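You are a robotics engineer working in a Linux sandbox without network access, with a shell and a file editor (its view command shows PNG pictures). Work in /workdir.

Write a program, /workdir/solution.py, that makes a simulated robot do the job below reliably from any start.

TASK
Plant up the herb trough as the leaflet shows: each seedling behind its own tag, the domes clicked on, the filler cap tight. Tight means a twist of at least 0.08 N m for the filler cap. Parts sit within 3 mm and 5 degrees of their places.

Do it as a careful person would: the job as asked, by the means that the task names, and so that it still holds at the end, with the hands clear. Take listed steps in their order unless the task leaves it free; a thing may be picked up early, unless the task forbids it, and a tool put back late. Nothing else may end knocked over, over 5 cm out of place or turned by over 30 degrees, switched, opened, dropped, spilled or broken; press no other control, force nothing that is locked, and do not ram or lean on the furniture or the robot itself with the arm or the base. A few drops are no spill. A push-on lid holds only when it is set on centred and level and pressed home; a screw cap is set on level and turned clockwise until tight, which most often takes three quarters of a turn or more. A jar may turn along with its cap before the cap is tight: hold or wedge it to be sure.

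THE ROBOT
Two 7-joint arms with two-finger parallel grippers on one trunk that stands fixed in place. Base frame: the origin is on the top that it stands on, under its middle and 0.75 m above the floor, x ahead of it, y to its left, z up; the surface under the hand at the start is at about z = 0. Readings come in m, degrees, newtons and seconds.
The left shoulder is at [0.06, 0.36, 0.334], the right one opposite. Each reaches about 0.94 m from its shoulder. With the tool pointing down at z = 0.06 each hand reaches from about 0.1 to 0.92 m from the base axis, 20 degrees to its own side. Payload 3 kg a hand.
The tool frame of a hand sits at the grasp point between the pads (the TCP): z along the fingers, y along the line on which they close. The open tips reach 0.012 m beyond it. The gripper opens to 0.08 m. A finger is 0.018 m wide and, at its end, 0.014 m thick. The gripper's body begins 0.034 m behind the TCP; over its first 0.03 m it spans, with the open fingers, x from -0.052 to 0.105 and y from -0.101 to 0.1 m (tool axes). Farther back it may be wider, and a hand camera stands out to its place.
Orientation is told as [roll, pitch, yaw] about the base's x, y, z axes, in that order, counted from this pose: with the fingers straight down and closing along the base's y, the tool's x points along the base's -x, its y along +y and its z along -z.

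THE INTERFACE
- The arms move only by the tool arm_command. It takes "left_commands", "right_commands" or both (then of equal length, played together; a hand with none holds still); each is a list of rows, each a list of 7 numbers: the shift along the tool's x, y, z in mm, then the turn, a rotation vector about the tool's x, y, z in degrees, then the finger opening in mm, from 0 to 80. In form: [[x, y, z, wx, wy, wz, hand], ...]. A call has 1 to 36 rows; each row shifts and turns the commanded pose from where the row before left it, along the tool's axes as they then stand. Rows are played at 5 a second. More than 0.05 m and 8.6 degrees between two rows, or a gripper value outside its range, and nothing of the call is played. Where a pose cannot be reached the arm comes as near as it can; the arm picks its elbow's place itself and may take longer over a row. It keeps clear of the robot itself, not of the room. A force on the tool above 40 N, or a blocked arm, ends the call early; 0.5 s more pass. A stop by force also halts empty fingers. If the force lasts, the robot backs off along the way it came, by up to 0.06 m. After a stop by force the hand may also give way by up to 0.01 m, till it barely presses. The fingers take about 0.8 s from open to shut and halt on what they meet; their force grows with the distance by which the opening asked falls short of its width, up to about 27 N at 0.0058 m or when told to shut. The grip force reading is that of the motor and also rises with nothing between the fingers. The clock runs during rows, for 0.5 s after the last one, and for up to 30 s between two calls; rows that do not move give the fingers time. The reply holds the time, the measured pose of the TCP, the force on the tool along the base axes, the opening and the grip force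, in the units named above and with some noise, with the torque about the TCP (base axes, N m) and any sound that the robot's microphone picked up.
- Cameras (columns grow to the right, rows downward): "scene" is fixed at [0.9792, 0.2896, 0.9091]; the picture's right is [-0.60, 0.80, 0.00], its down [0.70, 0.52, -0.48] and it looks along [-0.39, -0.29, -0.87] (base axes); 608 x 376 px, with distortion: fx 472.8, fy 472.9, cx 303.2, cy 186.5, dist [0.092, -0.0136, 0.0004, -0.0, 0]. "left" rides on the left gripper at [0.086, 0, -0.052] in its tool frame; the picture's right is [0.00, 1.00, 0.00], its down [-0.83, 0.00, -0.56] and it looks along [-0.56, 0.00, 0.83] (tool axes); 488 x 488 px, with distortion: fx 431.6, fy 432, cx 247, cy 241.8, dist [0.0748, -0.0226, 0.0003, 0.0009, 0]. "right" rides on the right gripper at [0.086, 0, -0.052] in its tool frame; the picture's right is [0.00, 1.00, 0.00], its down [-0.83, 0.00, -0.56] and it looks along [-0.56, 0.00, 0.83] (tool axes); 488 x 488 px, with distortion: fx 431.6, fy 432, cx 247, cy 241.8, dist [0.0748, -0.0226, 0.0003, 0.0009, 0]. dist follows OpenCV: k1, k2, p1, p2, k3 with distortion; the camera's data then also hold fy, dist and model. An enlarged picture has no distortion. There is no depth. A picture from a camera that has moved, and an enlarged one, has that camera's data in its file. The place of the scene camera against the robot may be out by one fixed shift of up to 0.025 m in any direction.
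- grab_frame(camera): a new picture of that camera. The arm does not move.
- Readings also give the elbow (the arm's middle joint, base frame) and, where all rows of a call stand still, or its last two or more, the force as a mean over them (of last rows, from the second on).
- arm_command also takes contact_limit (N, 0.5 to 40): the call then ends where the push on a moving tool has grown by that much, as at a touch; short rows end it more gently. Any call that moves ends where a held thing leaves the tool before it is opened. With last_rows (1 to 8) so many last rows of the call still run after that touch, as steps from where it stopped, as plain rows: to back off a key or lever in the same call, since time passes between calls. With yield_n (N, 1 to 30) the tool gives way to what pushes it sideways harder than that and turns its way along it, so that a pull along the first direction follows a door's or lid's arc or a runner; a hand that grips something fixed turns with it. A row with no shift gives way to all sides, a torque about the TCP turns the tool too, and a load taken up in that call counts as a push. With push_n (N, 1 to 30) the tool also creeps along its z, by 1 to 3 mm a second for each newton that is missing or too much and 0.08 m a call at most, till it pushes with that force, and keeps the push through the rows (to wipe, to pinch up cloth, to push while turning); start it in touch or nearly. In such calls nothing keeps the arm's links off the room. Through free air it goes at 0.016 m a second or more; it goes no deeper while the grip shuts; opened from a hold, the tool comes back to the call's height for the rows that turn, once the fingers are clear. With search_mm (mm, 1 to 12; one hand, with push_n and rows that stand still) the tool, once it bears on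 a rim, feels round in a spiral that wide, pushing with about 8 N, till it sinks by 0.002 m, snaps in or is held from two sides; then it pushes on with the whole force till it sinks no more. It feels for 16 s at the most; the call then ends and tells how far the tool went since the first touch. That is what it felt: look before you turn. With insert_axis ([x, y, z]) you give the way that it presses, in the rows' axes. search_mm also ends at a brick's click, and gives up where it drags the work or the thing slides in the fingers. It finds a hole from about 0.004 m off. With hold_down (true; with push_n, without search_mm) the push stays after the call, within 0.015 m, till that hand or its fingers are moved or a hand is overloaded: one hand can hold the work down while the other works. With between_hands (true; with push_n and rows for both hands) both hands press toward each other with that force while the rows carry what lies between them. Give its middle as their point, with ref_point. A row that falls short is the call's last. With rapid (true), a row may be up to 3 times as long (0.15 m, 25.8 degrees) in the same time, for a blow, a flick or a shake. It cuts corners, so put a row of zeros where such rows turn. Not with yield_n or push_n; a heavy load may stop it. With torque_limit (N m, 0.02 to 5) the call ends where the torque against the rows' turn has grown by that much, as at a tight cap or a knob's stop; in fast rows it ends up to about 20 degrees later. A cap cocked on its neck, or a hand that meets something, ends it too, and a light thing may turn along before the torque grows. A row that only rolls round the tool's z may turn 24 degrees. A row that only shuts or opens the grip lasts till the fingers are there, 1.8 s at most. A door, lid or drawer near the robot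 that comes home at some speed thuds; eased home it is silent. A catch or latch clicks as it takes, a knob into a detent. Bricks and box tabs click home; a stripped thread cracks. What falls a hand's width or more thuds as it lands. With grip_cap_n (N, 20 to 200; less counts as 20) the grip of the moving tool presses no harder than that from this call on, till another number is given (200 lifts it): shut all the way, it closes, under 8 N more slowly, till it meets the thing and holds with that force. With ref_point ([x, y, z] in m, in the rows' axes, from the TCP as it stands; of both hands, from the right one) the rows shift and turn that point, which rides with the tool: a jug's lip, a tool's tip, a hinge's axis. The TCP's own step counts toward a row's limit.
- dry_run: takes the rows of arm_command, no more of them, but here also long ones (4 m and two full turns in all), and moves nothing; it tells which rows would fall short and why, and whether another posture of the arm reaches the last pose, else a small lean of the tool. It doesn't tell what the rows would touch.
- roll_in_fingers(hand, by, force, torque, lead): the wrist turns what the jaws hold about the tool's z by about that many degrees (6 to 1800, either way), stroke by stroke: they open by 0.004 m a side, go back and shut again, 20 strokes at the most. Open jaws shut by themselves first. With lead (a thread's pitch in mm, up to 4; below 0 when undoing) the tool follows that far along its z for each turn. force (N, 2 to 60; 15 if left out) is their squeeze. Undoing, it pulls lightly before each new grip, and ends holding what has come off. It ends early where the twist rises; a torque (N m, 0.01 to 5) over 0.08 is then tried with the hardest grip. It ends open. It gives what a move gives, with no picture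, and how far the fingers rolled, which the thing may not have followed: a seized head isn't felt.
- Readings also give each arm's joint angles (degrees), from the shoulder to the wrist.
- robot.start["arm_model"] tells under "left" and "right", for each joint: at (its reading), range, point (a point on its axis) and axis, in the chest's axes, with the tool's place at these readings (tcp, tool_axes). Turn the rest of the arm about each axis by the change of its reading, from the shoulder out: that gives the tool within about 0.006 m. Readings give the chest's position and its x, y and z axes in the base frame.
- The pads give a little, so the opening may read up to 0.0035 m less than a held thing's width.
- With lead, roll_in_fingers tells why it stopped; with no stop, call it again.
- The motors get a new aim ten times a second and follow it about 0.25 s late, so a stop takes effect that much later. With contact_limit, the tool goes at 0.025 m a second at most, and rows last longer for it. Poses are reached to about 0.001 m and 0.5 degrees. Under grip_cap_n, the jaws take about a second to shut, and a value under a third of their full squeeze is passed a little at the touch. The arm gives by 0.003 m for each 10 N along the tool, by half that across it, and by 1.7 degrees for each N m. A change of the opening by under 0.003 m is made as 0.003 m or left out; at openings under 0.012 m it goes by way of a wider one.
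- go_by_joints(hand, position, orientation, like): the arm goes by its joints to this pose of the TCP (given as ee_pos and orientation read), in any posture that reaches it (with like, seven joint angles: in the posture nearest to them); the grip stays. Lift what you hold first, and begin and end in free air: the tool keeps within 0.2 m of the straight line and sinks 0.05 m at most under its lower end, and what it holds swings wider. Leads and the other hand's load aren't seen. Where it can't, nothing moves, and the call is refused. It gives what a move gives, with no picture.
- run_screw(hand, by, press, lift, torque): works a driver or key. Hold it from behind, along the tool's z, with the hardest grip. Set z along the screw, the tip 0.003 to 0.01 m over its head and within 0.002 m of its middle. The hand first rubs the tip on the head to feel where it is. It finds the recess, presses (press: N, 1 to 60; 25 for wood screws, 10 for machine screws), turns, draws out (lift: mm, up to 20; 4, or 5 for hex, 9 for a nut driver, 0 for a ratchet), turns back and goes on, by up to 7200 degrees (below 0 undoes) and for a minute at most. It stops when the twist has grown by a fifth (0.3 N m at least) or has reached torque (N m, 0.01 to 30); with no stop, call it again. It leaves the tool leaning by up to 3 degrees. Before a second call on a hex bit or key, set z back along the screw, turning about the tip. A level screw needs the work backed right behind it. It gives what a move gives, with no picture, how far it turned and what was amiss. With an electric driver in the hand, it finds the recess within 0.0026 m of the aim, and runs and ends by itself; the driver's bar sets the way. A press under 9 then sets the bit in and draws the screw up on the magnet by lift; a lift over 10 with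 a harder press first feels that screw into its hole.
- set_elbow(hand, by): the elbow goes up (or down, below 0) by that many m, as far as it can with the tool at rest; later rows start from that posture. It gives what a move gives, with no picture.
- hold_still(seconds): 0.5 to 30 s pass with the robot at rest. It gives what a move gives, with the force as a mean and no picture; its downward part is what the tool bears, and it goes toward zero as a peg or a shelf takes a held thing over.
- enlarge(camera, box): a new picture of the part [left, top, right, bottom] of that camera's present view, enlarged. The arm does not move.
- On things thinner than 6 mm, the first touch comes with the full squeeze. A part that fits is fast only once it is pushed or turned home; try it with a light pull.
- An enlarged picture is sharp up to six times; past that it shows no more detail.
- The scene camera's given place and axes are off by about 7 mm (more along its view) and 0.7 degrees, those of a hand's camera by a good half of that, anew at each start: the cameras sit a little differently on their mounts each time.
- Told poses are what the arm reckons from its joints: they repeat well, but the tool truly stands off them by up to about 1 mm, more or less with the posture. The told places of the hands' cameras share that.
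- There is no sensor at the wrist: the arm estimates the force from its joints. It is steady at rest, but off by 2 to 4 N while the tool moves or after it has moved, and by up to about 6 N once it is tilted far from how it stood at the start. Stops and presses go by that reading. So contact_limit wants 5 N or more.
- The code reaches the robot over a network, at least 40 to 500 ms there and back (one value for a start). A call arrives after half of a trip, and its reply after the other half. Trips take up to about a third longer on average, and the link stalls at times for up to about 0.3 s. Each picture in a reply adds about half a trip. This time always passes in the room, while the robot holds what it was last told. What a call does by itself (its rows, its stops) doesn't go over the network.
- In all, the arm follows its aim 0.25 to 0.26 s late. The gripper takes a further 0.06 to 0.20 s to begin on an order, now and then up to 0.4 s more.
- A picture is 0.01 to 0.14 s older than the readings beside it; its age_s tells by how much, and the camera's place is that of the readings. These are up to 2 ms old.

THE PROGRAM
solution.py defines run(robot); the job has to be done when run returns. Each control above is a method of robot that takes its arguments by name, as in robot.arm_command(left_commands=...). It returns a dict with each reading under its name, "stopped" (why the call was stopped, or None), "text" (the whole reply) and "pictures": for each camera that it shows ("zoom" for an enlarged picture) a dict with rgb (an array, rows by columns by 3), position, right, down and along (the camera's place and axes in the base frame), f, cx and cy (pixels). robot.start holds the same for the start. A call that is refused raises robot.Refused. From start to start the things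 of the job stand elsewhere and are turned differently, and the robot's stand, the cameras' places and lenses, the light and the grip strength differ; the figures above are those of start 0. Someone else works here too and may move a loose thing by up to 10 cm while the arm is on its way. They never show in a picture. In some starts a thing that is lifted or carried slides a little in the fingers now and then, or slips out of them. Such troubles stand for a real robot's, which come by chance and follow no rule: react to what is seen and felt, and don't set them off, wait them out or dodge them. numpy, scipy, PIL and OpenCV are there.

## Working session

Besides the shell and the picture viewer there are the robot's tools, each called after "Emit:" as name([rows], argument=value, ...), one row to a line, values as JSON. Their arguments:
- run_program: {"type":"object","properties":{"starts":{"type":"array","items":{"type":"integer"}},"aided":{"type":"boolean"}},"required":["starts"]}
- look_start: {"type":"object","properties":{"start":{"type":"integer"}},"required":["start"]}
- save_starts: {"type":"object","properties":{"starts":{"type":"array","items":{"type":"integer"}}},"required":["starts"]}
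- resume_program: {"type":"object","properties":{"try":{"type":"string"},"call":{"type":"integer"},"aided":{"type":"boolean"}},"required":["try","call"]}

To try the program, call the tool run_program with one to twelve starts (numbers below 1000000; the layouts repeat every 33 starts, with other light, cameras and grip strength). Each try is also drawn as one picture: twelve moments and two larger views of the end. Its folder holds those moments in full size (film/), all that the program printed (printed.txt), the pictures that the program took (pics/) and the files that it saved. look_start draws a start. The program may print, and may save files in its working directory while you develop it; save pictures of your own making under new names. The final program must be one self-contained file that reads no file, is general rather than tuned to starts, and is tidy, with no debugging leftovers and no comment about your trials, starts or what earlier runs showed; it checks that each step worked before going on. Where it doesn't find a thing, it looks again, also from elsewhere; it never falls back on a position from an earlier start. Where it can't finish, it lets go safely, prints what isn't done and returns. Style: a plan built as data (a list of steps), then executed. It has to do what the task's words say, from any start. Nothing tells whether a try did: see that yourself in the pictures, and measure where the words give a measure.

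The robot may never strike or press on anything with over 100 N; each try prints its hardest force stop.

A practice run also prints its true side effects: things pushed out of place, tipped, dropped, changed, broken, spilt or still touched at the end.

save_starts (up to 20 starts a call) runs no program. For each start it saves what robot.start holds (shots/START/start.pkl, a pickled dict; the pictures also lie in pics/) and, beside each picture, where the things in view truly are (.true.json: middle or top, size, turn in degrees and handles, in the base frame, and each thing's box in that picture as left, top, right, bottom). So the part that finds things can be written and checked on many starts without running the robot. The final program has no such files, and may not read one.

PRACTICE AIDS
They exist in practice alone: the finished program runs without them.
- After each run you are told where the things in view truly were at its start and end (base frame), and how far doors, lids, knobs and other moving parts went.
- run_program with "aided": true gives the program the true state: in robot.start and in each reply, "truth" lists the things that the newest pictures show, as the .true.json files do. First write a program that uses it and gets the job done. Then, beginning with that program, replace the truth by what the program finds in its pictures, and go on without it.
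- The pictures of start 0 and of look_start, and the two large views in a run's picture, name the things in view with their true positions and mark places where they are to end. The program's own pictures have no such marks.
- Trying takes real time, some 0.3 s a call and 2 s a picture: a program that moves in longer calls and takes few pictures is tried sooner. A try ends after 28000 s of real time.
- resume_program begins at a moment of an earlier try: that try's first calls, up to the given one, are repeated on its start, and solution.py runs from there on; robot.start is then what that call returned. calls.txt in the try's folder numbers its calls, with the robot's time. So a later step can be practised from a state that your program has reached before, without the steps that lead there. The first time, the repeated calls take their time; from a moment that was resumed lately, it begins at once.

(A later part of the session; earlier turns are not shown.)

```bash
cd /workdir && cat src/c_vision.py
```

```text
# ---------------------------------------------------------------- pictures

def camera_pose(picture):
    pose = shift(*(1000 * np.asarray(picture["position"])))
    axes = np.column_stack([picture["right"], picture["down"], picture["along"]])
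    pose[:3, :3] = Rotation.from_matrix(axes).as_matrix()
    return pose


def sampled(image, pixels):
    """The image's values at a table of pixel positions."""
    return cv2.remap(image, pixels.astype(np.float32), None, cv2.INTER_LINEAR,
                     borderMode=cv2.BORDER_REPLICATE)


class View:
    """One picture of a hand camera."""

    def __init__(self, picture, trim, fingers):
        self.picture, self.fingers = picture, fingers
        self.rgb = picture["rgb"].astype(np.float32) + 12
        self.log = np.log(self.rgb)
        self.told = camera_pose(picture)
        self.pose = self.told @ trim
        self.eye = self.pose[:3, 3]
        self.slopes = {}

    def project(self, points, camera=None):
        local = carry(inv(self.pose if camera is None else camera), points)
        x, y = np.clip(local[:, :2] / np.maximum(local[:, 2:], 1.0), -9, 9).T
        lens = self.picture
        k1, k2, p1, p2, k3 = lens.get("dist", np.zeros(5))
        r2 = np.minimum(x * x + y * y, 1.0)
        bulge = 1 + r2 * (k1 + r2 * (k2 + r2 * k3)) + 2 * p1 * y + 2 * p2 * x
        return np.c_[lens["cx"] + lens["f"] * (x * bulge + p2 * r2),
                     lens["cy"] + lens.get("fy", lens["f"]) * (y * bulge + p1 * r2)]

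    def onto(self, pixels, height):
        """The points at that height which show at these pixels."""
        lens = self.picture
        flat = (np.reshape(pixels, (-1, 1, 2)) - (lens["cx"], lens["cy"])) / lens["f"]
        flat = cv2.undistortPoints(flat, np.eye(3), lens.get("dist"))[:, 0]
        lines = np.c_[flat, np.ones(len(flat))] @ self.pose[:3, :3].T
        return self.eye + lines * (height - self.eye[2]) / np.minimum(lines[:, 2:], -0.05)

    @cached_property
    def colours(self):
        """Each pixel's paint values; the wood's yellow tells how washed out the picture is."""
        soft = cv2.GaussianBlur(self.log, (0, 0), 0.8)
        hues, light = soft[..., ::2] - soft[..., 1:2], soft.mean(axis=2)
        vividness = np.clip(np.percentile(hues[..., 1], 15) / -0.4, 0.7, 1.1)
        return np.dstack([hues / vividness, light - np.median(light)])

    def painted(self, paint):
        """1 where the picture has that paint, else 0."""
        return cv2.inRange(self.colours, *np.array(PAINTS[paint], float)) & 1

    def scale(self, point):
        """Pixels for each mm at that point."""
        return self.picture["f"] / max(carry(inv(self.pose), point)[2], 60.0)

    def off_axis(self, point):
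        x, y, z = carry(inv(self.pose), point)
        return heading((z, np.hypot(x, y)))

    def shows(self, points, others=()):
        """Which points lie in the picture, hidden neither by the fingers nor by other things."""
        pixels = self.project(points)
        free = ((pixels > 4) & (pixels < np.array(self.rgb.shape[1::-1]) - 5)).all(axis=1)
        for finger in self.fingers:
            free &= finger.entry(self.eye, points, 0.0) > 0
        for other in others:
            back = inv(other.pose)
            eye, local = carry(back, self.eye), carry(back, points)
            lines = (local - eye) / norm(local - eye, axis=1, keepdims=True)
            near = norm(np.cross(lines, other.shape.middle - eye), axis=1) < other.shape.radius
            for solid in other.shape.solids if near.any() else ():
                free[near] &= solid.entry(eye, local[near], 1.5) > -5
        return free

    def bareness(self, points):
        """How far round each of these points on the ground there is nothing but plain wood."""
        plain = self.painted("wood") & (np.hypot(*self.slope(2)).max(axis=2) < 0.16)
        plain[[0, -1]] = plain[:, [0, -1]] = 0
        rooms = sampled(cv2.distanceTransform(plain, cv2.DIST_L2, 3), self.project(points)[None])[0]
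        return rooms * self.eye[2] / self.picture["f"]

    def slope(self, blur):
        """Steps of the log colours across columns and rows, at that blur."""
        if blur not in self.slopes:
            soft = cv2.GaussianBlur(self.log, (0, 0), blur) * 2.5 * np.hypot(blur, 1)
            self.slopes[blur] = [np.gradient(soft, axis=a).astype(np.float32) for a in (1, 0)]
        return self.slopes[blur]


class Outline:
    """Points along the edges that a shape at some pose should show in a view."""

    def __init__(self, view, shape, pose, others):
        self.view, self.scale = view, view.scale(carry(pose, shape.middle))
        loops = list(shape.marks)
        for solid in shape.solids:
            if solid.tint is not None:
                pixels = view.project(carry(pose, solid.points)).astype(np.float32)
                rim = cv2.convexHull(pixels, returnPoints=False).ravel()
                loops.append(Loop(solid.points[rim], solid.tint, owner=solid))
        spacing = np.clip(shape.radius * self.scale / 22, 2.0, 7.0)
        parts = [self.along(shape, pose, spacing / (3 if loop.tint is MINT else 1), loop)
                 for loop in loops]
        points, normals, tints, doubts = (np.concatenate(column) for column in zip(*parts))
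        shown = view.shows(carry(pose, points), others)
        self.seen = float(shown.sum() / max(len(shown), 1))
        self.points, self.normals, self.tints = points[shown], normals[shown], tints[shown]
        self.doubts = doubts[shown]
        self.pixels = view.project(carry(pose, self.points))
        self.found, self.contrast = self.pixels, np.zeros(len(self.points))

    def along(self, shape, pose, spacing, loop):
        """Points on a loop, with outward normals, tints and the width of wall seen beside them."""
        def project(points):
            return self.view.project(carry(pose, points))

        pixels = project(loop.points)
        sides = np.roll(pixels, -1, axis=0) - pixels
        edges = np.roll(loop.points, -1, axis=0) - loop.points
        lengths = np.minimum(norm(sides, axis=1), 2 * self.scale * norm(edges, axis=1)) + 1e-6
        stations = np.interp(np.arange(spacing / 2, lengths.sum(), spacing),
                             np.r_[0, lengths.cumsum()], np.arange(len(pixels) + 1))
        index = stations.astype(int)
        points = loop.points[index] + (stations - index)[:, None] * edges[index]
        ahead = project(points + 1e-3 * edges[index]) - project(points)
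        sense = np.sign(np.sum(pixels[:, 0] * sides[:, 1] - pixels[:, 1] * sides[:, 0]))
        normals = sense * ahead[:, ::-1] * (1, -1) / (norm(ahead, axis=1, keepdims=True) + 1e-12)
        wall = project(points - (0, 0, loop.wall)) - project(points)
        doubts = np.sum(wall * normals, axis=1).clip(0, None) / self.scale + 0.4 * (loop.tint is GLASS)
        eye, free = carry(inv(pose), self.view.eye), np.ones(len(points), bool)
        for solid in shape.solids:
            if solid is not loop.owner:
                entry = solid.entry(eye, points, -0.2)
                free &= np.isinf(entry) if solid.tint is loop.tint else entry > 0
        return points[free], normals[free], np.tile(loop.tint, (free.sum(), 1, 1)), doubts[free]

    def slide(self, reach):
        """Matches the outline as a whole, at its best shift within that many mm."""
        if len(self.points) < 8:
            return 0.0
        blur = int(np.ceil(reach * self.scale / 9))
        steps = np.arange(-9, 10) * reach * self.scale / 9
        shifts = np.array([s for s in itertools.product(steps, steps) if norm(s) <= steps[-1]])
        drops = 0
        for slope, normal in zip(self.view.slope(blur), self.normals.T):
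            values = sampled(slope, self.pixels[:, None] + shifts)
            drops = drops - values @ (self.tints * normal[:, None, None]).swapaxes(1, 2)
        merits = np.tanh(2 * np.maximum(drops[..., 0], drops[..., 1])).clip(-0.3, None).mean(axis=0)
        self.found = self.pixels + shifts[merits.argmax()]
        self.contrast = np.ones(len(self.points))
        return float(merits.max())

    def snap(self, reach):
        """Matches each point to the best edge within that many mm across the outline."""
        reach = max(2.0, reach * self.scale)
        across = np.arange(-2 * int(reach + 4), 2 * int(reach + 4) + 1) / 2
        grid = self.pixels[:, None] + across[:, None] * self.normals[:, None]
        sideways = (self.normals[:, ::-1] * (1, -1))[:, None]
        colours = sum(sampled(self.view.rgb, grid + k * sideways) for k in (-1, 0, 1))
        slopes = gaussian_filter1d(colours, 2, axis=1, order=1) / colours.mean(1, keepdims=True)
        drops = (-7 * slopes @ self.tints.swapaxes(1, 2)).max(axis=2)
        before, here, after = drops[:, :-2], drops[:, 1:-1], drops[:, 2:]
        across = across[1:-1]
        peaks = (here > before) & (here >= after) & (here > 0) & (abs(across) <= reach)
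        merits = peaks * np.tanh(2 * here) * np.exp(-(across / reach) ** 2)
        best = np.arange(len(here)), merits.argmax(axis=1)
        bend = np.minimum(before - 2 * here + after, -1e-6)
        offsets = np.where(peaks, across + (before - after) / bend / 4, 0)[best]
        self.found = self.pixels + offsets[:, None] * self.normals
        self.contrast = (peaks * here)[best]

    def misses(self, pose, camera=None):
        """How far each point lies from its match, in mm."""
        pixels = self.view.project(carry(pose, self.points), camera)
        return np.sum((pixels - self.found) * self.normals, axis=1) / self.scale

    def weights(self, misses, reach):
        """Weak and stray matches count less, and one outline counts like a dozen measurements."""
        trust = np.clip(self.contrast / 0.4, 0, 1) ** 2
        trust = trust / (1 + (misses / max(reach / 3, 0.6 / self.scale)) ** 2)
        return np.sqrt(trust * 12 / max(len(trust), 60)) / (0.1 + 0.15 / self.scale + self.doubts / 2)

    def agreement(self, pose, camera=None):
        """The share of the outline that lies on a clear edge, with all its sides counted alike."""
        close = abs(self.misses(pose, camera)) < 0.4 + 0.7 / self.scale + self.doubts
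        sides = np.round(np.arctan2(*self.normals.T) * 4 / np.pi).astype(int) % 8
        shares = 1 / (np.bincount(sides)[sides] + len(sides) / 10)
        return float(np.average(close * np.clip(self.contrast / 0.2 - 0.6, 0, 1), weights=shares))


def leeway(position, angle, axes=np.eye(4), pivot=(0, 0, 0)):
    """Weighs a pose's change: how far its pivot may be off along and about each of the axes."""
    sigmas = np.r_[np.broadcast_to(position, 3), np.broadcast_to(angle, 3)]
    lever = np.eye(6)
    lever[:3, 3:] = np.radians(np.cross(np.eye(3), pivot)).T
    return np.kron(np.eye(2), axes[:3, :3].T) @ lever / sigmas[:, None]


def descend(outlines, misses, reach, prior, start, rounds):
    """Robust Gauss-Newton steps on misses(outline, x), with x drawn toward zero by the prior."""
    x = np.array(start, float)
    for _ in range(rounds):
        rows, values = [prior], [prior @ x]
        for outline in outlines:
            now = misses(outline, x)
            rates = [(misses(outline, x + 0.01 * axis) - now) / 0.01 for axis in np.eye(len(x))]
            weights = outline.weights(now, reach)
            rows.append((rates * weights).T)
            values.append(now * weights)
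        x -= np.linalg.lstsq(np.vstack(rows), np.concatenate(values), rcond=None)[0]
    return x


@dataclass
class Sighting:
    shape: Shape
    pose: np.ndarray
    outline: Outline
    score: float = 0.0


def score_of(sighting):
    return sighting.score


def fit(view, shape, guess, prior, others=(), reach=0.0, more_views=()):
    """The pose near the guess at which the shape's edges lie best on those in the pictures."""
    def misses(outline, step):
        return outline.misses(nudged(guess, step))

    x, pose = np.zeros(6), guess
    stages = [(Outline.slide, reach, 9 * reach)] if reach else []
    for match, within, tolerance in stages + [(Outline.snap, mm, mm) for mm in (3.0, 2.0, 1.2, 0.8)]:
        outlines = [Outline(each, shape, pose, others) for each in (view, *more_views)]
        shown = [outline for outline in outlines if len(outline.points) >= 8]
        if not shown:
            return Sighting(shape, guess, outlines[0])
        for outline in shown:
            match(outline, within)
        x = descend(shown, misses, tolerance, prior, x, 3)
        pose = nudged(guess, x)
    score = np.average([each.agreement(pose) for each in shown], weights=[each.seen for each in shown])
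    return Sighting(shape, pose, shown[0], float(score))


def fit_afresh(view, shape, guess, prior, others, reach):
    """The best fit from several depths, for a guess that may be well off."""
    ray = (guess[:3, 3] - view.eye) / norm(guess[:3, 3] - view.eye)
    depths = (0, -9, 9) if shape.radius > 100 else (0,)
    roughs = [fit(view, shape, shift(*depth * ray) @ guess, prior, others, reach) for depth in depths]
    return max((fit(view, shape, rough.pose, prior, others) for rough in roughs), key=score_of)


def fit_from_all_sides(views, shape, guess, others):
    """The best fit to several pictures, for a guess whose height and turn may be well off."""
    def promise(pose):
        return sum(Outline(view, shape, pose, others).slide(reach) for view in views)

    def refined(pose, within):
        return fit(views[0], shape, pose, leeway(20, 20), others, within, views[1:])

    centred, sightings = guess @ shift(*shape.middle), []
    slight_turns = box(both_ways(0, 22), both_ways(0, 22), (0,))
    any_turns = Rotation.random(300, 0).as_rotvec(degrees=True)
    any_heights = np.arange(14, -10 - shape.lowest(guess).clip(5, None), -14)
    for reach, ups, turns in ((4, both_ways(0, 9, 18), slight_turns), (7, any_heights, any_turns)):
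        starts = [nudged(centred, (0, 0, up, *angles)) @ shift(*-shape.middle)
                  for up in ups for angles in turns]
        sightings += [refined(refined(pose, reach).pose, 0.0)
                      for pose in sorted(starts, key=promise)[-5:]]
        if max(map(score_of, sightings)) > 0.7:
            break
    return max(sightings, key=score_of)


def ends_told_apart(views, pose):
    """A cap's pose the right way round: its open end shows a rim round a darker hollow."""
    view = max(views, key=lambda view: abs(view.pose[:, 2] @ pose[:, 2]))
    height, top_is_near = 2 * CAP.middle[2], carry(inv(pose), view.eye)[2] > 0
    rings = [carry(pose, ring(radius, height * top_is_near)) for radius in (12.8, 8)]
    rim, middle = sampled(view.log, np.array([view.project(points) for points in rings]))
    hollow = np.median(abs(rim - middle)) > 0.3
    return pose @ shift(z=height) @ turn(x=180) if hollow == top_is_near else pose


def camera_trim(sightings):
    """The camera's offset from its told place, and the pose, that best explain the sightings."""
    def misses(outline, x):
        return outline.misses(nudged(first, x[:6]), outline.view.told @ nudged(np.eye(4), x[6:]))
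< truncated lines 297-311 >
...00, 700, 10), (FLOOR,))


def aloft(shape, pose):
    """Whether a thing rests on other things rather than on the ground."""
    return shape is DECK or shape.lowest(pose) > 17


def middle_of(thing):
    return carry(thing.pose, thing.shape.middle)


def askew(thing):
    """Whether a small thing rests in any way other than upright on the ground."""
    return bool(thing.kind.patch) and (tilt_of(thing.pose) > 8 or aloft(thing.shape, thing.pose))


def over_trough(point, trough):
    return trough is not None and all(abs(carry(inv(trough), point)[:2]) < (145, 60))


def rested(shape, pose):
    """The pose set straight if it nearly is, and moved until the thing touches the ground."""
    if aloft(shape, pose):
        return pose
    return shape.laid(upright(pose) if tilt_of(pose) < 10 else pose, FLOOR * (shape is not TROUGH))


def resting_leeway(shape, pose):
    """How a loose thing may be placed, given the way in which it rests."""
    if shape is TROUGH:
        return leeway((15, 15, 3), (0.1, 0.1, 10))
    if aloft(shape, pose):
        return leeway(20, 8)
    if tilt_of(pose) > 10:
        return leeway((15, 15, 4), (7, 7, 15))
    return leeway((15, 15, 0.15 if RACK.solids[0] in shape.solids else 3), (0.7, 0.7, 10))


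def oblong_guesses(view, kind, base):
    """Poses at that height which put a corner of the thing on a corner of an area of its paint."""
    scale = view.picture["f"] / (view.eye[2] - base - kind.level)
    mask = cv2.morphologyEx(view.painted(kind.paint), cv2.MORPH_OPEN, np.ones((3, 3)))
    mask = cv2.morphologyEx(mask, cv2.MORPH_CLOSE, np.ones((5, 5)))
    half = kind.shape.corners.max(axis=0)
    for contour in cv2.findContours(mask, cv2.RETR_EXTERNAL, cv2.CHAIN_APPROX_SIMPLE)[0]:
        if cv2.contourArea(cv2.convexHull(contour)) < 6000 * scale ** 2:
            continue
        corners = view.onto(cv2.approxPolyDP(contour, 3, True), base + kind.level)
        guesses = []
        for a, b in zip(corners, np.roll(corners, -1, axis=0)):
            for quarter in range(4) if norm(b - a) > 60 else ():
                along, across = half[quarter % 2], half[1 - quarter % 2]
                guesses += [(kind.shape, shift(*end[:2], base) @ turn(z=heading(b - a))
                             @ shift(way * along, across) @ turn(z=90 * quarter))
                            for end, way in ((a, 1), (b, -1))]
        yield guesses


def patches(view, kind):
    """The pixels at the most striking patches of the kind's paint."""
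    size = kind.patch * view.picture["f"] / (view.eye[2] - kind.level)
    mask = view.painted(kind.paint).astype(np.float32)
    bumps = cv2.GaussianBlur(mask, (0, 0), 0.7 * size) - cv2.GaussianBlur(mask, (0, 0), 1.6 * size)
    peaks = np.argwhere((bumps > 0.03) & (bumps == cv2.dilate(bumps, np.ones((int(2 * size),) * 2))))
    edges = cv2.GaussianBlur(np.hypot(*view.slope(2)).max(axis=2), (0, 0), size)
    return [peak[::-1] for peak in sorted(map(tuple, peaks),
                                          key=lambda peak: -bumps[peak] * edges[peak] ** 2)[:10]]


def usual_rests(kind):
    """The shapes and poses in which a small thing may stand or lie on the table."""
    shape = kind.shape
    lying = [(shape, shape.laid(turn(z=yaw) @ shape.fallen, FLOOR)) for yaw in range(0, 360, 20)]
    if kind.standing:
        return [(kind.standing, shift(z=6) @ turn(z=yaw)) for yaw in range(0, 180, 15)] + lying
    return [(shape, shift(z=FLOOR))] + lying


def tumbled_rests(kind, ground):
    """Likewise for a thing that has fallen to that level, where it may lean or sit in a hole."""
    shape, spins = kind.shape, range(0, 180, 45 if kind.standing else 180)
    turns = [turn(z=yaw) @ turn(x=tilt) @ turn(z=spin) for tilt in range(0, 181, 30) for spin in spins
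             for yaw in span(0, 340, 20 / max(np.sin(np.radians(tilt)), 0.1))]
    return [(shape, shape.laid(pose, ground - sunk)) for pose in turns
            for sunk, steepest in ((0, 181), (12, 31), (38, 1))
            if tilt_of(pose) < steepest and sunk < ground]


def patch_guesses(view, kind, others, trough):
    """For each patch of the thing's paint, the ways in which it could rest there."""
    def possible(shape, pose):
        if aloft(shape, pose):
            return over_trough(kind.mark(pose), trough)
        return shape is not kind.standing or all(apart(pose, rack.pose) < 15 for rack in racks)

    racks = [other for other in others if other.shape is RACK and other.kind is kind]
    grounds = () if trough is None else (FLOOR, DECK_LEVEL + 3)
    ways = [usual_rests(kind), *(tumbled_rests(kind, ground) for ground in grounds)]
    for pixel, rests in itertools.product(patches(view, kind), ways):
        guesses = []
        for shape, rest in rests:
            mark = view.onto(pixel, kind.mark(rest)[2])
            pose = shift(*(mark[0] - kind.mark(rest))) @ rest
            if possible(shape, pose) and view.shows(mark, others)[0]:
                guesses.append((shape, pose))
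        yield guesses


def clash(sighting, kind, other):
    """Whether a known thing takes up the place of a new sighting."""
    if other.shape is RACK and other.kind is kind:
        return False
    if aloft(sighting.shape, sighting.pose) and (other.state == "seated" or other.shape is TROUGH):
        marks = kind.mark(sighting.pose) - other.kind.mark(other.pose)
        return other.kind.patch and min(norm(marks), norm(middle_of(sighting) - middle_of(other))) < 21
    for a, b in ((sighting, other), (other, sighting)):
        middle = carry(inv(b.pose) @ a.pose, a.shape.middle) - b.shape.middle
        if np.all(abs(middle) < b.shape.corners.max(axis=0) - b.shape.middle + 4):
            return sighting.shape is not TROUGH or other.state != "seated"
    return False


def paint_share(view, pose, solid, paint):
    """How much of a solid at that pose shows that paint."""
    pixels = view.project(carry(pose, solid.points))
    area = np.zeros(view.rgb.shape[:2], np.uint8)
    cv2.fillConvexPoly(area, cv2.convexHull(pixels.round().astype(np.int32)), 1)
    return float((area & view.painted(paint)).sum() / max(area.sum(), 1))


def own_paint(view, pose, kind):
    """How much of the part that should bear the kind's paint does so."""
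    return paint_share(view, pose, kind.shape.solids[0], kind.paint)


def bears_paint(view, pose, kind):
    """Whether enough of its paint shows for a thing of that kind to be there."""
    least = 0.04 if kind.shape in (TROUGH, DECK) else 0.1
    body = BODIES.get(kind.shape)
    if body and tilt_of(pose) > 45 and paint_share(view, pose, body.shape.solids[1], body.paint) > 0.4:
        least = 0.01 if kind.shape is SEEDLING else 0.0
    return own_paint(view, pose, kind) >= least


def credit(sighting, kind):
    """How much speaks for a new sighting; 0 if it is not to be believed."""
    outline, view = sighting.outline, sighting.outline.view
    clear = outline.normals[outline.contrast > 0.2]
    cornered = np.linalg.eigvalsh(clear.T @ clear)[0] > (1.5 if kind.standing else 4)
    if kind.patch:
        seen = 0.55 if sighting.score > 0.9 else 0.75
    else:
        seen = 0.1 if kind.shape is LEAFLET else 0.45
    if sighting.score < 0.62 or outline.seen < seen or not (
            cornered and bears_paint(view, sighting.pose, kind)):
        return 0.0
    return sighting.score + 0.3 * outline.seen + 0.5 * np.sqrt(own_paint(view, sighting.pose, kind))


def search(view, kind, others, trough=None):
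    """Believable sightings of that kind in a picture taken from above, with their credit.

    Given the trough's pose, the thing may have tumbled, also onto the trough.
    """
    def promise(guess):
        outline = Outline(view, *guess, ())
        return outline.slide(reach) * min(1.0, 0.5 + outline.seen)

    if kind.patch:
        reach, groups = 9.0, list(patch_guesses(view, kind, others, trough))
        if kind.shape in BODIES and trough is not None:
            groups += patch_guesses(view, BODIES[kind.shape], others, trough)
    else:
        bases = (0,) if kind.shape is not DECK else (20,) if trough is None else (20, DECK_LEVEL + 5)
        reach, groups = 14.0, [group for base in bases for group in oblong_guesses(view, kind, base)]
    found = []
    for guesses in groups:
        tries = []
        for shape, pose in sorted(guesses, key=promise)[-3:]:
            pose = fit(view, shape, pose, resting_leeway(shape, pose), others, reach).pose
            tries.append(fit(view, shape, pose, resting_leeway(shape, pose), others))
        found += [(credit(sighting, kind), kind, sighting) for sighting in tries]
    return [entry for entry in found if entry[0]]


class Scene:
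    """What is known of the things on the table."""

    def __init__(self):
        self.things = [Thing(kind, kind.shape) for kind in KINDS.values()
                       for _ in range(len(HOLES) if kind.name in ("pot", "dome") else 1)]
        self.trough, self.deck, self.leaflet = self.things[:3]
        self.sites = {}  # where each thing was first found; the table reaches at least that far
        self.bareness = np.zeros(len(GRID))  # how far round each point the ground is flat
        self.phantoms = []  # where the thing in demand only seemed to be

    def known(self, *but):
        return [thing for thing in self.things if thing.pose is not None and thing not in but]

    def missing(self):
        return [thing for thing in self.things if thing.pose is None]

    def obstacles(self, *but):
        return np.vstack([np.empty((0, 3))] + [carry(thing.pose, thing.shape.skin)
                                               for thing in self.known(*but)])

    def move_deck(self, pose):
        """Notes the deck's pose; once seated, it takes along the trough and all that is seated."""
        if self.deck.state == "seated":
            for rider in self.known(self.deck):
                if rider.state == "seated":
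                    rider.pose = pose @ inv(self.deck.pose) @ rider.pose
            self.trough.pose, self.trough.state = pose @ shift(z=-DECK_LEVEL), "seated"
        self.deck.pose = pose

    def vacate(self, thing):
        """Notes the rack that a tag leaves behind as it is picked up."""
        if thing.shape is thing.kind.standing:
            self.things.append(Thing(thing.kind, RACK, thing.pose, "fixed"))
            thing.shape = thing.kind.shape

    def free_spots(self, thing):
        """Places on bare ground, well apart, where the thing could be put; the roomiest first."""
        hull = cv2.convexHull(np.float32(list(self.sites.values())))
        around = self.obstacles(thing)
        rooms = [((norm((around - spot)[:, :2], axis=1) - around[:, 2] / 3).min(), *spot)
                 for spot in GRID[self.bareness > 38]
                 if spot[0] > 330 and cv2.pointPolygonTest(hull, spot[:2], False) > 0]
        spots = []
        for room, *spot in sorted(rooms, reverse=True):
            if room > 30 and all(apart(shift(*spot), other) > 55 for other in [thing.pose, *spots]):
                spots.append(shift(*spot))
        return spots

    def way_is_free(self, thing, way):
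        """Whether the thing could slide by that much without meeting a rim or another thing."""
        steps = np.outer(span(15, norm(way), 8), way / norm(way))
        ground = self.bareness[cdist(middle_of(thing) + steps, GRID).argmin(axis=1)]
        if ground.min() < 9 or ground[-1] < 28:
            return False
        points = carry(thing.pose, thing.shape.skin)
        return KDTree(self.obstacles(thing)).query(points + steps[::2, None])[0].min() > 2

    def follow(self, view, thing):
        """Looks for a thing just where it was last seen, and round that place."""
        others = () if thing.state == "held" else self.known(thing)
        unmoved = fit_afresh(view, thing.shape, thing.pose, leeway(2, 1.5), others, reach=6)
        if thing.state == "held" and unmoved.score > 0.55:
            return unmoved
        guess = rested(thing.shape, thing.pose)
        moved = fit_afresh(view, thing.shape, guess, resting_leeway(thing.shape, guess), others, 14)
        return unmoved if unmoved.score > moved.score + (-0.12 if askew(thing) else 0.05) else moved

    def take_in(self, *views):
        """Checks on the loose things in these pictures, finds missing and moved ones, and gives
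        all that it saw."""
        loose = [thing for thing in self.known(self.leaflet) if thing.state == "loose"]
        seen, gone = set(), set()
        for view in views:
            self.bareness = np.maximum(self.bareness, view.bareness(GRID))
            for thing in loose:
                sighting = self.follow(view, thing)
                if (thing.kind.patch or sighting.outline.seen > 0.75) and credit(sighting, thing.kind):
                    thing.pose = sighting.pose
                    seen.add(thing)
                elif sighting.outline.seen > 0.75:
                    gone.add(thing)
        unsure = [thing for thing in loose if thing not in seen and (
            thing in gone or thing.kind.patch and any(apart(thing.pose, view.pose) < 300
                                                      for view in views))]
        for small in (False, True):
            wanted = [thing for thing in self.missing() + unsure if bool(thing.kind.patch) == small]
            seen |= self.find(views, wanted, gone - seen)
        for thing, view in itertools.product(gone - seen, views):
            if thing.pose is not None and view.off_axis(thing.pose[:3, 3]) < 20:
                thing.pose = None
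        return seen

    def find(self, views, wanted, gone):
        """Gives new sightings to the wanted things, of which some have left their places."""
        def doubt(thing):
            return 0 if thing.pose is None else 1 if thing in gone else apart(thing.pose, sighting.pose)

        entries, found = [], set()
        lost = {thing.kind for thing in self.sites if thing.pose is None or thing in gone}
        for kind, view in itertools.product(KINDS.values(), views):
            if any(thing.kind is kind for thing in wanted):
                trough = self.trough.pose if kind in lost else None
                entries += search(view, kind, self.known(*gone), trough)
        for _, kind, sighting in sorted(entries, key=lambda entry: -entry[0]):
            thing = min((thing for thing in wanted if thing.kind is kind and thing not in found),
                        key=doubt, default=None)
            disproved = any(norm(middle_of(sighting) - place) < 20 for place in self.phantoms)
            if thing and doubt(thing) < 130 and not disproved and not any(
                    clash(sighting, kind, other) for other in self.known(thing, *(gone - found))):
                thing.shape, thing.pose = sighting.shape, sighting.pose
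                found.add(thing)
                self.sites.setdefault(thing, thing.pose[:2, 3])
        return found
```

```bash
cd /workdir && sed -n 294,314p src/c_vision.py; cat src/d_arm.py
```

```text
    """The camera's offset from its told place, and the pose, that best explain the sightings."""
    def misses(outline, x):
        return outline.misses(nudged(first, x[:6]), outline.view.told @ nudged(np.eye(4), x[6:]))

    outlines, first = [sighting.outline for sighting in sightings], sightings[0].pose
    x, prior = np.zeros(12), np.diag(1 / np.array([30] * 6 + [4, 4, 8] + [0.5] * 3))
    for reach in (100, 3, 1):
        x = descend(outlines, misses, reach, prior, x, 4)
    pose, trim = nudged(first, x[:6]), nudged(np.eye(4), x[6:])
    if min(outline.agreement(pose, outline.view.told @ trim) for outline in outlines) < 0.55:
        raise Trouble("the views of the deck do not agree")
    return trim, pose


# ---------------------------------------------------------------- finding things

FLOOR = 5.0  # height of the trays' floors above the table
GRID = box(range(250, 760, 10), range(-700, 700, 10), (FLOOR,))


def aloft(shape, pose):


# ---------------------------------------------------------------- arms

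WRIST_MIDDLE = {"left": -45.0, "right": 45.0}
WRIST_SWING = 150.0
UPPER_ARM, FOREARM = 326.6, 392.8
STRETCH = (235.0, 712.0)  # least and greatest distance from the shoulder to the wrist
TALL = 170.0  # things above this height may get in the way of the forearm
GIVE = 0.45  # mm that the arm gives for each newton along the tool
BODY = ([(-23, -104, -110), (23, 104, -32)], [(-54, -20, -110), (-23, 20, -43)],
        [(23, -23, -110), (113, 23, -46)], [(84, -23, -46), (107, 23, -38)],
        [(-65, -65, -290), (65, 65, -110)])  # boxes round the gripper, the camera and the wrist
BODY_CORNERS = np.vstack([box(*np.transpose(each)) for each in BODY])


def finger_points(width, side, margin):
    y = np.array([-margin, 14 + margin, 25 + margin]) + width / 2
    return np.vstack([box((-9 - margin, 9 + margin), side * y[:2], (12 + margin,)),
                      box((-11 - margin, 11 + margin), side * y[::2], (-22, -34))])


def hand_boxes(width):
    """Low and high corners of boxes round the fingers and the hand's body (tool frame)."""
    y = width / 2
    fingers = [np.sort([(-9, side * y, top), (9, side * (y + thick), bottom)], axis=0)
               for side in (-1, 1) for thick, top, bottom in ((14, 12, -6), (19, -6, -14),
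                                                              (25, -14, -34))]
    return [*fingers, *BODY]


def clearance(pose, boxes, obstacles):
    """Least distance from these boxes of a hand at that pose to the obstacles, up to 30 mm."""
    points = carry(inv(pose), obstacles)
    points = points[np.all((points > np.min(boxes, axis=(0, 1)) - 30)
                           & (points < np.max(boxes, axis=(0, 1)) + 30), axis=1)]
    gaps = [np.maximum(low - points, points - high) for low, high in np.array(boxes)]
    return min((norm(gap.clip(0, None), axis=1) + gap.max(axis=1).clip(None, 0)).min(initial=30.0)
               for gap in gaps)


class Arm:
    """One arm with its gripper and camera."""

    def __init__(self, robot, side):
        self.robot, self.side = robot, side
        self.load, self.grasp = None, None  # the held thing, and its pose in the tool frame
        self.hold, self.origin = None, None  # how it is held, and where it may be put back
        self.read(robot.start)
        self.opening = 80.0
        self.shoulder = 1000 * np.add(robot.start["chest position"],
                                      robot.start["arm_model"][side]["point"][0])
        self.rest = shift(400, 1.55 * self.shoulder[1], 360) @ DOWN
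        self.mount = inv(self.pose) @ camera_pose(robot.start["pictures"][side])
        self.trim = None  # how the camera truly sits against its told place

    def arrive(self, pose):
        self.pose = pose
        if self.load:
            self.load.pose = pose @ self.grasp

    def read(self, reply):
        roll, pitch, yaw = reply[self.side + "_orientation"]
        self.arrive(shift(*(1000 * np.array(reply[self.side + "_ee_pos"])))
                    @ turn(z=yaw) @ turn(y=pitch) @ turn(x=roll) @ DOWN)
        self.joints = np.array(reply[self.side + "_joint angles"])
        self.force = np.array(reply[self.side + "_contact_force"])
        self.width = 1000 * reply[self.side + "_grip_width"]
        self.stopped = reply["stopped"] or ""
        self.text = reply["text"]

    def fingers(self, margin):
        return [Solid(carry(self.pose, finger_points(self.width, side, margin))) for side in (-1, 1)]

    def look(self, *other_fingers):
        picture = self.robot.grab_frame(camera=self.side)["pictures"][self.side]
        self.arrive(camera_pose(picture) @ inv(self.mount))
        margin, trim = (7.0, np.eye(4)) if self.trim is None else (0.7, self.trim)
        return View(picture, trim, [*self.fingers(margin), *other_fingers])

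    def azimuth(self, pose):
        return heading(pose[:3, 3] - self.shoulder)

    def facing(self, place, yaw, pitch, distance):
        """The tool pose from which the camera looks at that place."""
        tool = turn(z=yaw) @ turn(y=pitch) @ DOWN
        return shift(*(place[:3, 3] - carry(tool @ self.mount, [0, 0, distance]))) @ tool

    def wrist(self, pose):
        """Where the wrist's middle joint is."""
        axis, homeward = pose[:3, 2], (self.shoulder - pose[:3, 3]) * (1, 1, 0)
        aside = homeward - (homeward @ axis) * axis
        return carry(pose, [0, 0, -207]) + 88 * aside / norm(aside)

    def elbow_room(self, pose, obstacles):
        """Least distance from the arm's middle line, elbow up, to tall obstacles; 190 mm at most."""
        wrist = self.wrist(pose)
        way = wrist - self.shoulder
        along = way * (UPPER_ARM ** 2 - FOREARM ** 2 + way @ way) / (2 * way @ way)
        up = np.cross(np.cross(way, (0, 0, 1)), way)
        elbow = self.shoulder + along + up / norm(up) * max(UPPER_ARM ** 2 - along @ along, 0) ** 0.5
        line = np.vstack([np.linspace(self.shoulder, elbow, 8)[3:], np.linspace(elbow, wrist, 10)])
        return cdist(line, obstacles[obstacles[:, 2] > TALL]).min(initial=190.0)

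    def wrist_turn(self, pose):
        """Roughly how far the last joint stands from the middle of its range."""
        return wrapped(yaw_of(pose @ DOWN) - self.azimuth(pose) - WRIST_MIDDLE[self.side])

    def strain(self, pose):
        """0 for a pose that is easy to reach, 1 or more at the arm's limits."""
        to_shoulder = self.shoulder - carry(pose, [0, 0, -207])
        along = to_shoulder @ pose[:3, 2]
        stretch = np.hypot(along, norm(to_shoulder - along * pose[:3, 2]) - 88)
        return max(abs(2 * (stretch - STRETCH[0]) / np.ptp(STRETCH) - 1) ** 4,
                   (self.wrist_turn(pose) / WRIST_SWING) ** 2)

    def between(self, start, goal, step, ease=False):
        """Poses on the way to the goal, turning the way round that the wrist allows."""
        leans = [lean_and_yaw(pose @ DOWN)[0] for pose in (start, goal)]
        yaws = [self.wrist_turn(pose) + self.azimuth(pose) + WRIST_MIDDLE[self.side]
                for pose in (start, goal)]
        way = goal[:3, 3] - start[:3, 3]
        angle = abs(yaws[1] - yaws[0]) + norm(leans[1] - leans[0])
        rows = max(norm(way) / step, angle / min(8.0, step), 1e-3)
        shares = np.linspace(0, 1, int(np.ceil(rows * (np.pi / 2 if ease else 1))) + 1)[1:]
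        if ease:
            shares = (1 - np.cos(np.pi * shares)) / 2
        return [shift(*(start[:3, 3] + s * way)) @ turn(*(leans[0] + s * (leans[1] - leans[0])))
                @ turn(z=yaws[0] + s * (yaws[1] - yaws[0])) @ DOWN for s in shares]

    def route(self, goals, step, ease=False):
        """Poses through the goals; the last lies whole mm and half degrees away, as the arm moves."""
        last = goals[-1]
        whole = np.r_[(last - self.pose)[:3, 3].round(), (2 * turn_of(last @ inv(self.pose))).round() / 2]
        poses = [self.pose]
        for goal in [*goals[:-1], nudged(self.pose, whole)]:
            poses += self.between(poses[-1], goal, step, ease)
        return poses[1:]

    def commands(self, start, poses):
        steps = [inv(a) @ b for a, b in zip([start, *poses], poses)]
        rows = [[*map(float, step[:3, 3]), *map(float, turn_of(step)), self.opening] for step in steps]
        return {self.side + "_commands": rows}

    def can_reach(self, *goals):
        poses = [self.pose]
        for goal in goals:
            poses += self.between(poses[-1], goal, 40.0)[::-3][::-1]
        return "fall short" not in self.robot.dry_run(**self.commands(self.pose, poses[1:]))["text"]

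    def play(self, poses, **options):
        """Goes through these poses, until something stops the arm."""
        poses = [self.pose, *poses]
        for first in range(0, len(poses) - 1, 36):
            commands = self.commands(poses[first], poses[first + 1:first + 37])
            self.read(self.robot.arm_command(**commands, **options))
            if self.stopped:
                break

    def move(self, *goals):
        """Moves through free air."""
        for _ in range(2):
            route = self.route(goals, 30.0 if self.load else 45.0, ease=True)
            self.play(route + route[-1:])
            goals, off = goals[-1:], inv(self.pose) @ goals[-1]
            if self.stopped or norm(off[:3, 3]) > 20 or norm(turn_of(off)) > 6:
                raise Trouble(self.stopped or f"the {self.side} hand fell short of its goal")
            if norm(off[:3, 3]) < 5 and norm(turn_of(off)) < 2:
                break

    def untwist(self):
        """Brings the elbow back up where many moves have let it wander sideways."""
        base, shoulder, twist, *rest = map(float, self.joints)
        if abs(twist) > 25:
            angles = Rotation.from_matrix((self.pose @ DOWN)[:3, :3]).as_euler("xyz", degrees=True)
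            with suppress(self.robot.Refused):
                self.read(self.robot.go_by_joints(
                    hand=self.side, position=(self.pose[:3, 3] / 1000).tolist(),
                    orientation=angles.tolist(), like=[base + twist, shoulder, 0.0, *rest]))

    def lower(self, goal, step, limit):
        """Moves slowly, and tells whether a push of so many newtons ended the move."""
        self.play(self.route([goal], step), contact_limit=limit)
        return bool(self.stopped)

    def jiggle(self, reach, swing, force):
        """Presses lightly while circling and twisting a little, so that a part finds its way in."""
        shares = np.linspace(0, 1, 36)
        sizes = np.minimum(1.3 * shares, 5 * (1 - shares))
        self.play([self.pose @ shift(size * reach * np.cos(angle), size * reach * np.sin(angle))
                   @ turn(z=size * swing * np.sin(0.6 * angle))
                   for size, angle in zip(sizes, 7 * np.pi * shares)], push_n=force)

    def roll(self, **options):
        """Turns what is held in the fingers, and gives the angle."""
        reply = self.robot.roll_in_fingers(hand=self.side, **options)
        self.read(reply)
        self.opening = min(self.width, 80.0)
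        return reply["fingers rolled"]

    def grip(self, opening):
        self.opening = float(opening)
        self.play([self.pose] * 3)
        if self.stopped:
            self.play([self.pose] * 3)

    def pinch(self, width):
        """Closes lightly on a soft thing of that width.

        The jaws squeeze hard if asked for much less than the width, and make small changes only
        by chance, so they are asked for a little less again and again until they bear on it.
        """
        for less in np.linspace(0.85, 2.8, 13):
            for self.opening in (width + 3.0, float(width - less)):
                self.play([self.pose])
            if width - 4.5 < self.width < width - 1.95:
                self.grip(self.width + 0.6)
                if width - 4.5 < self.width < width - 1.85:
                    break
```

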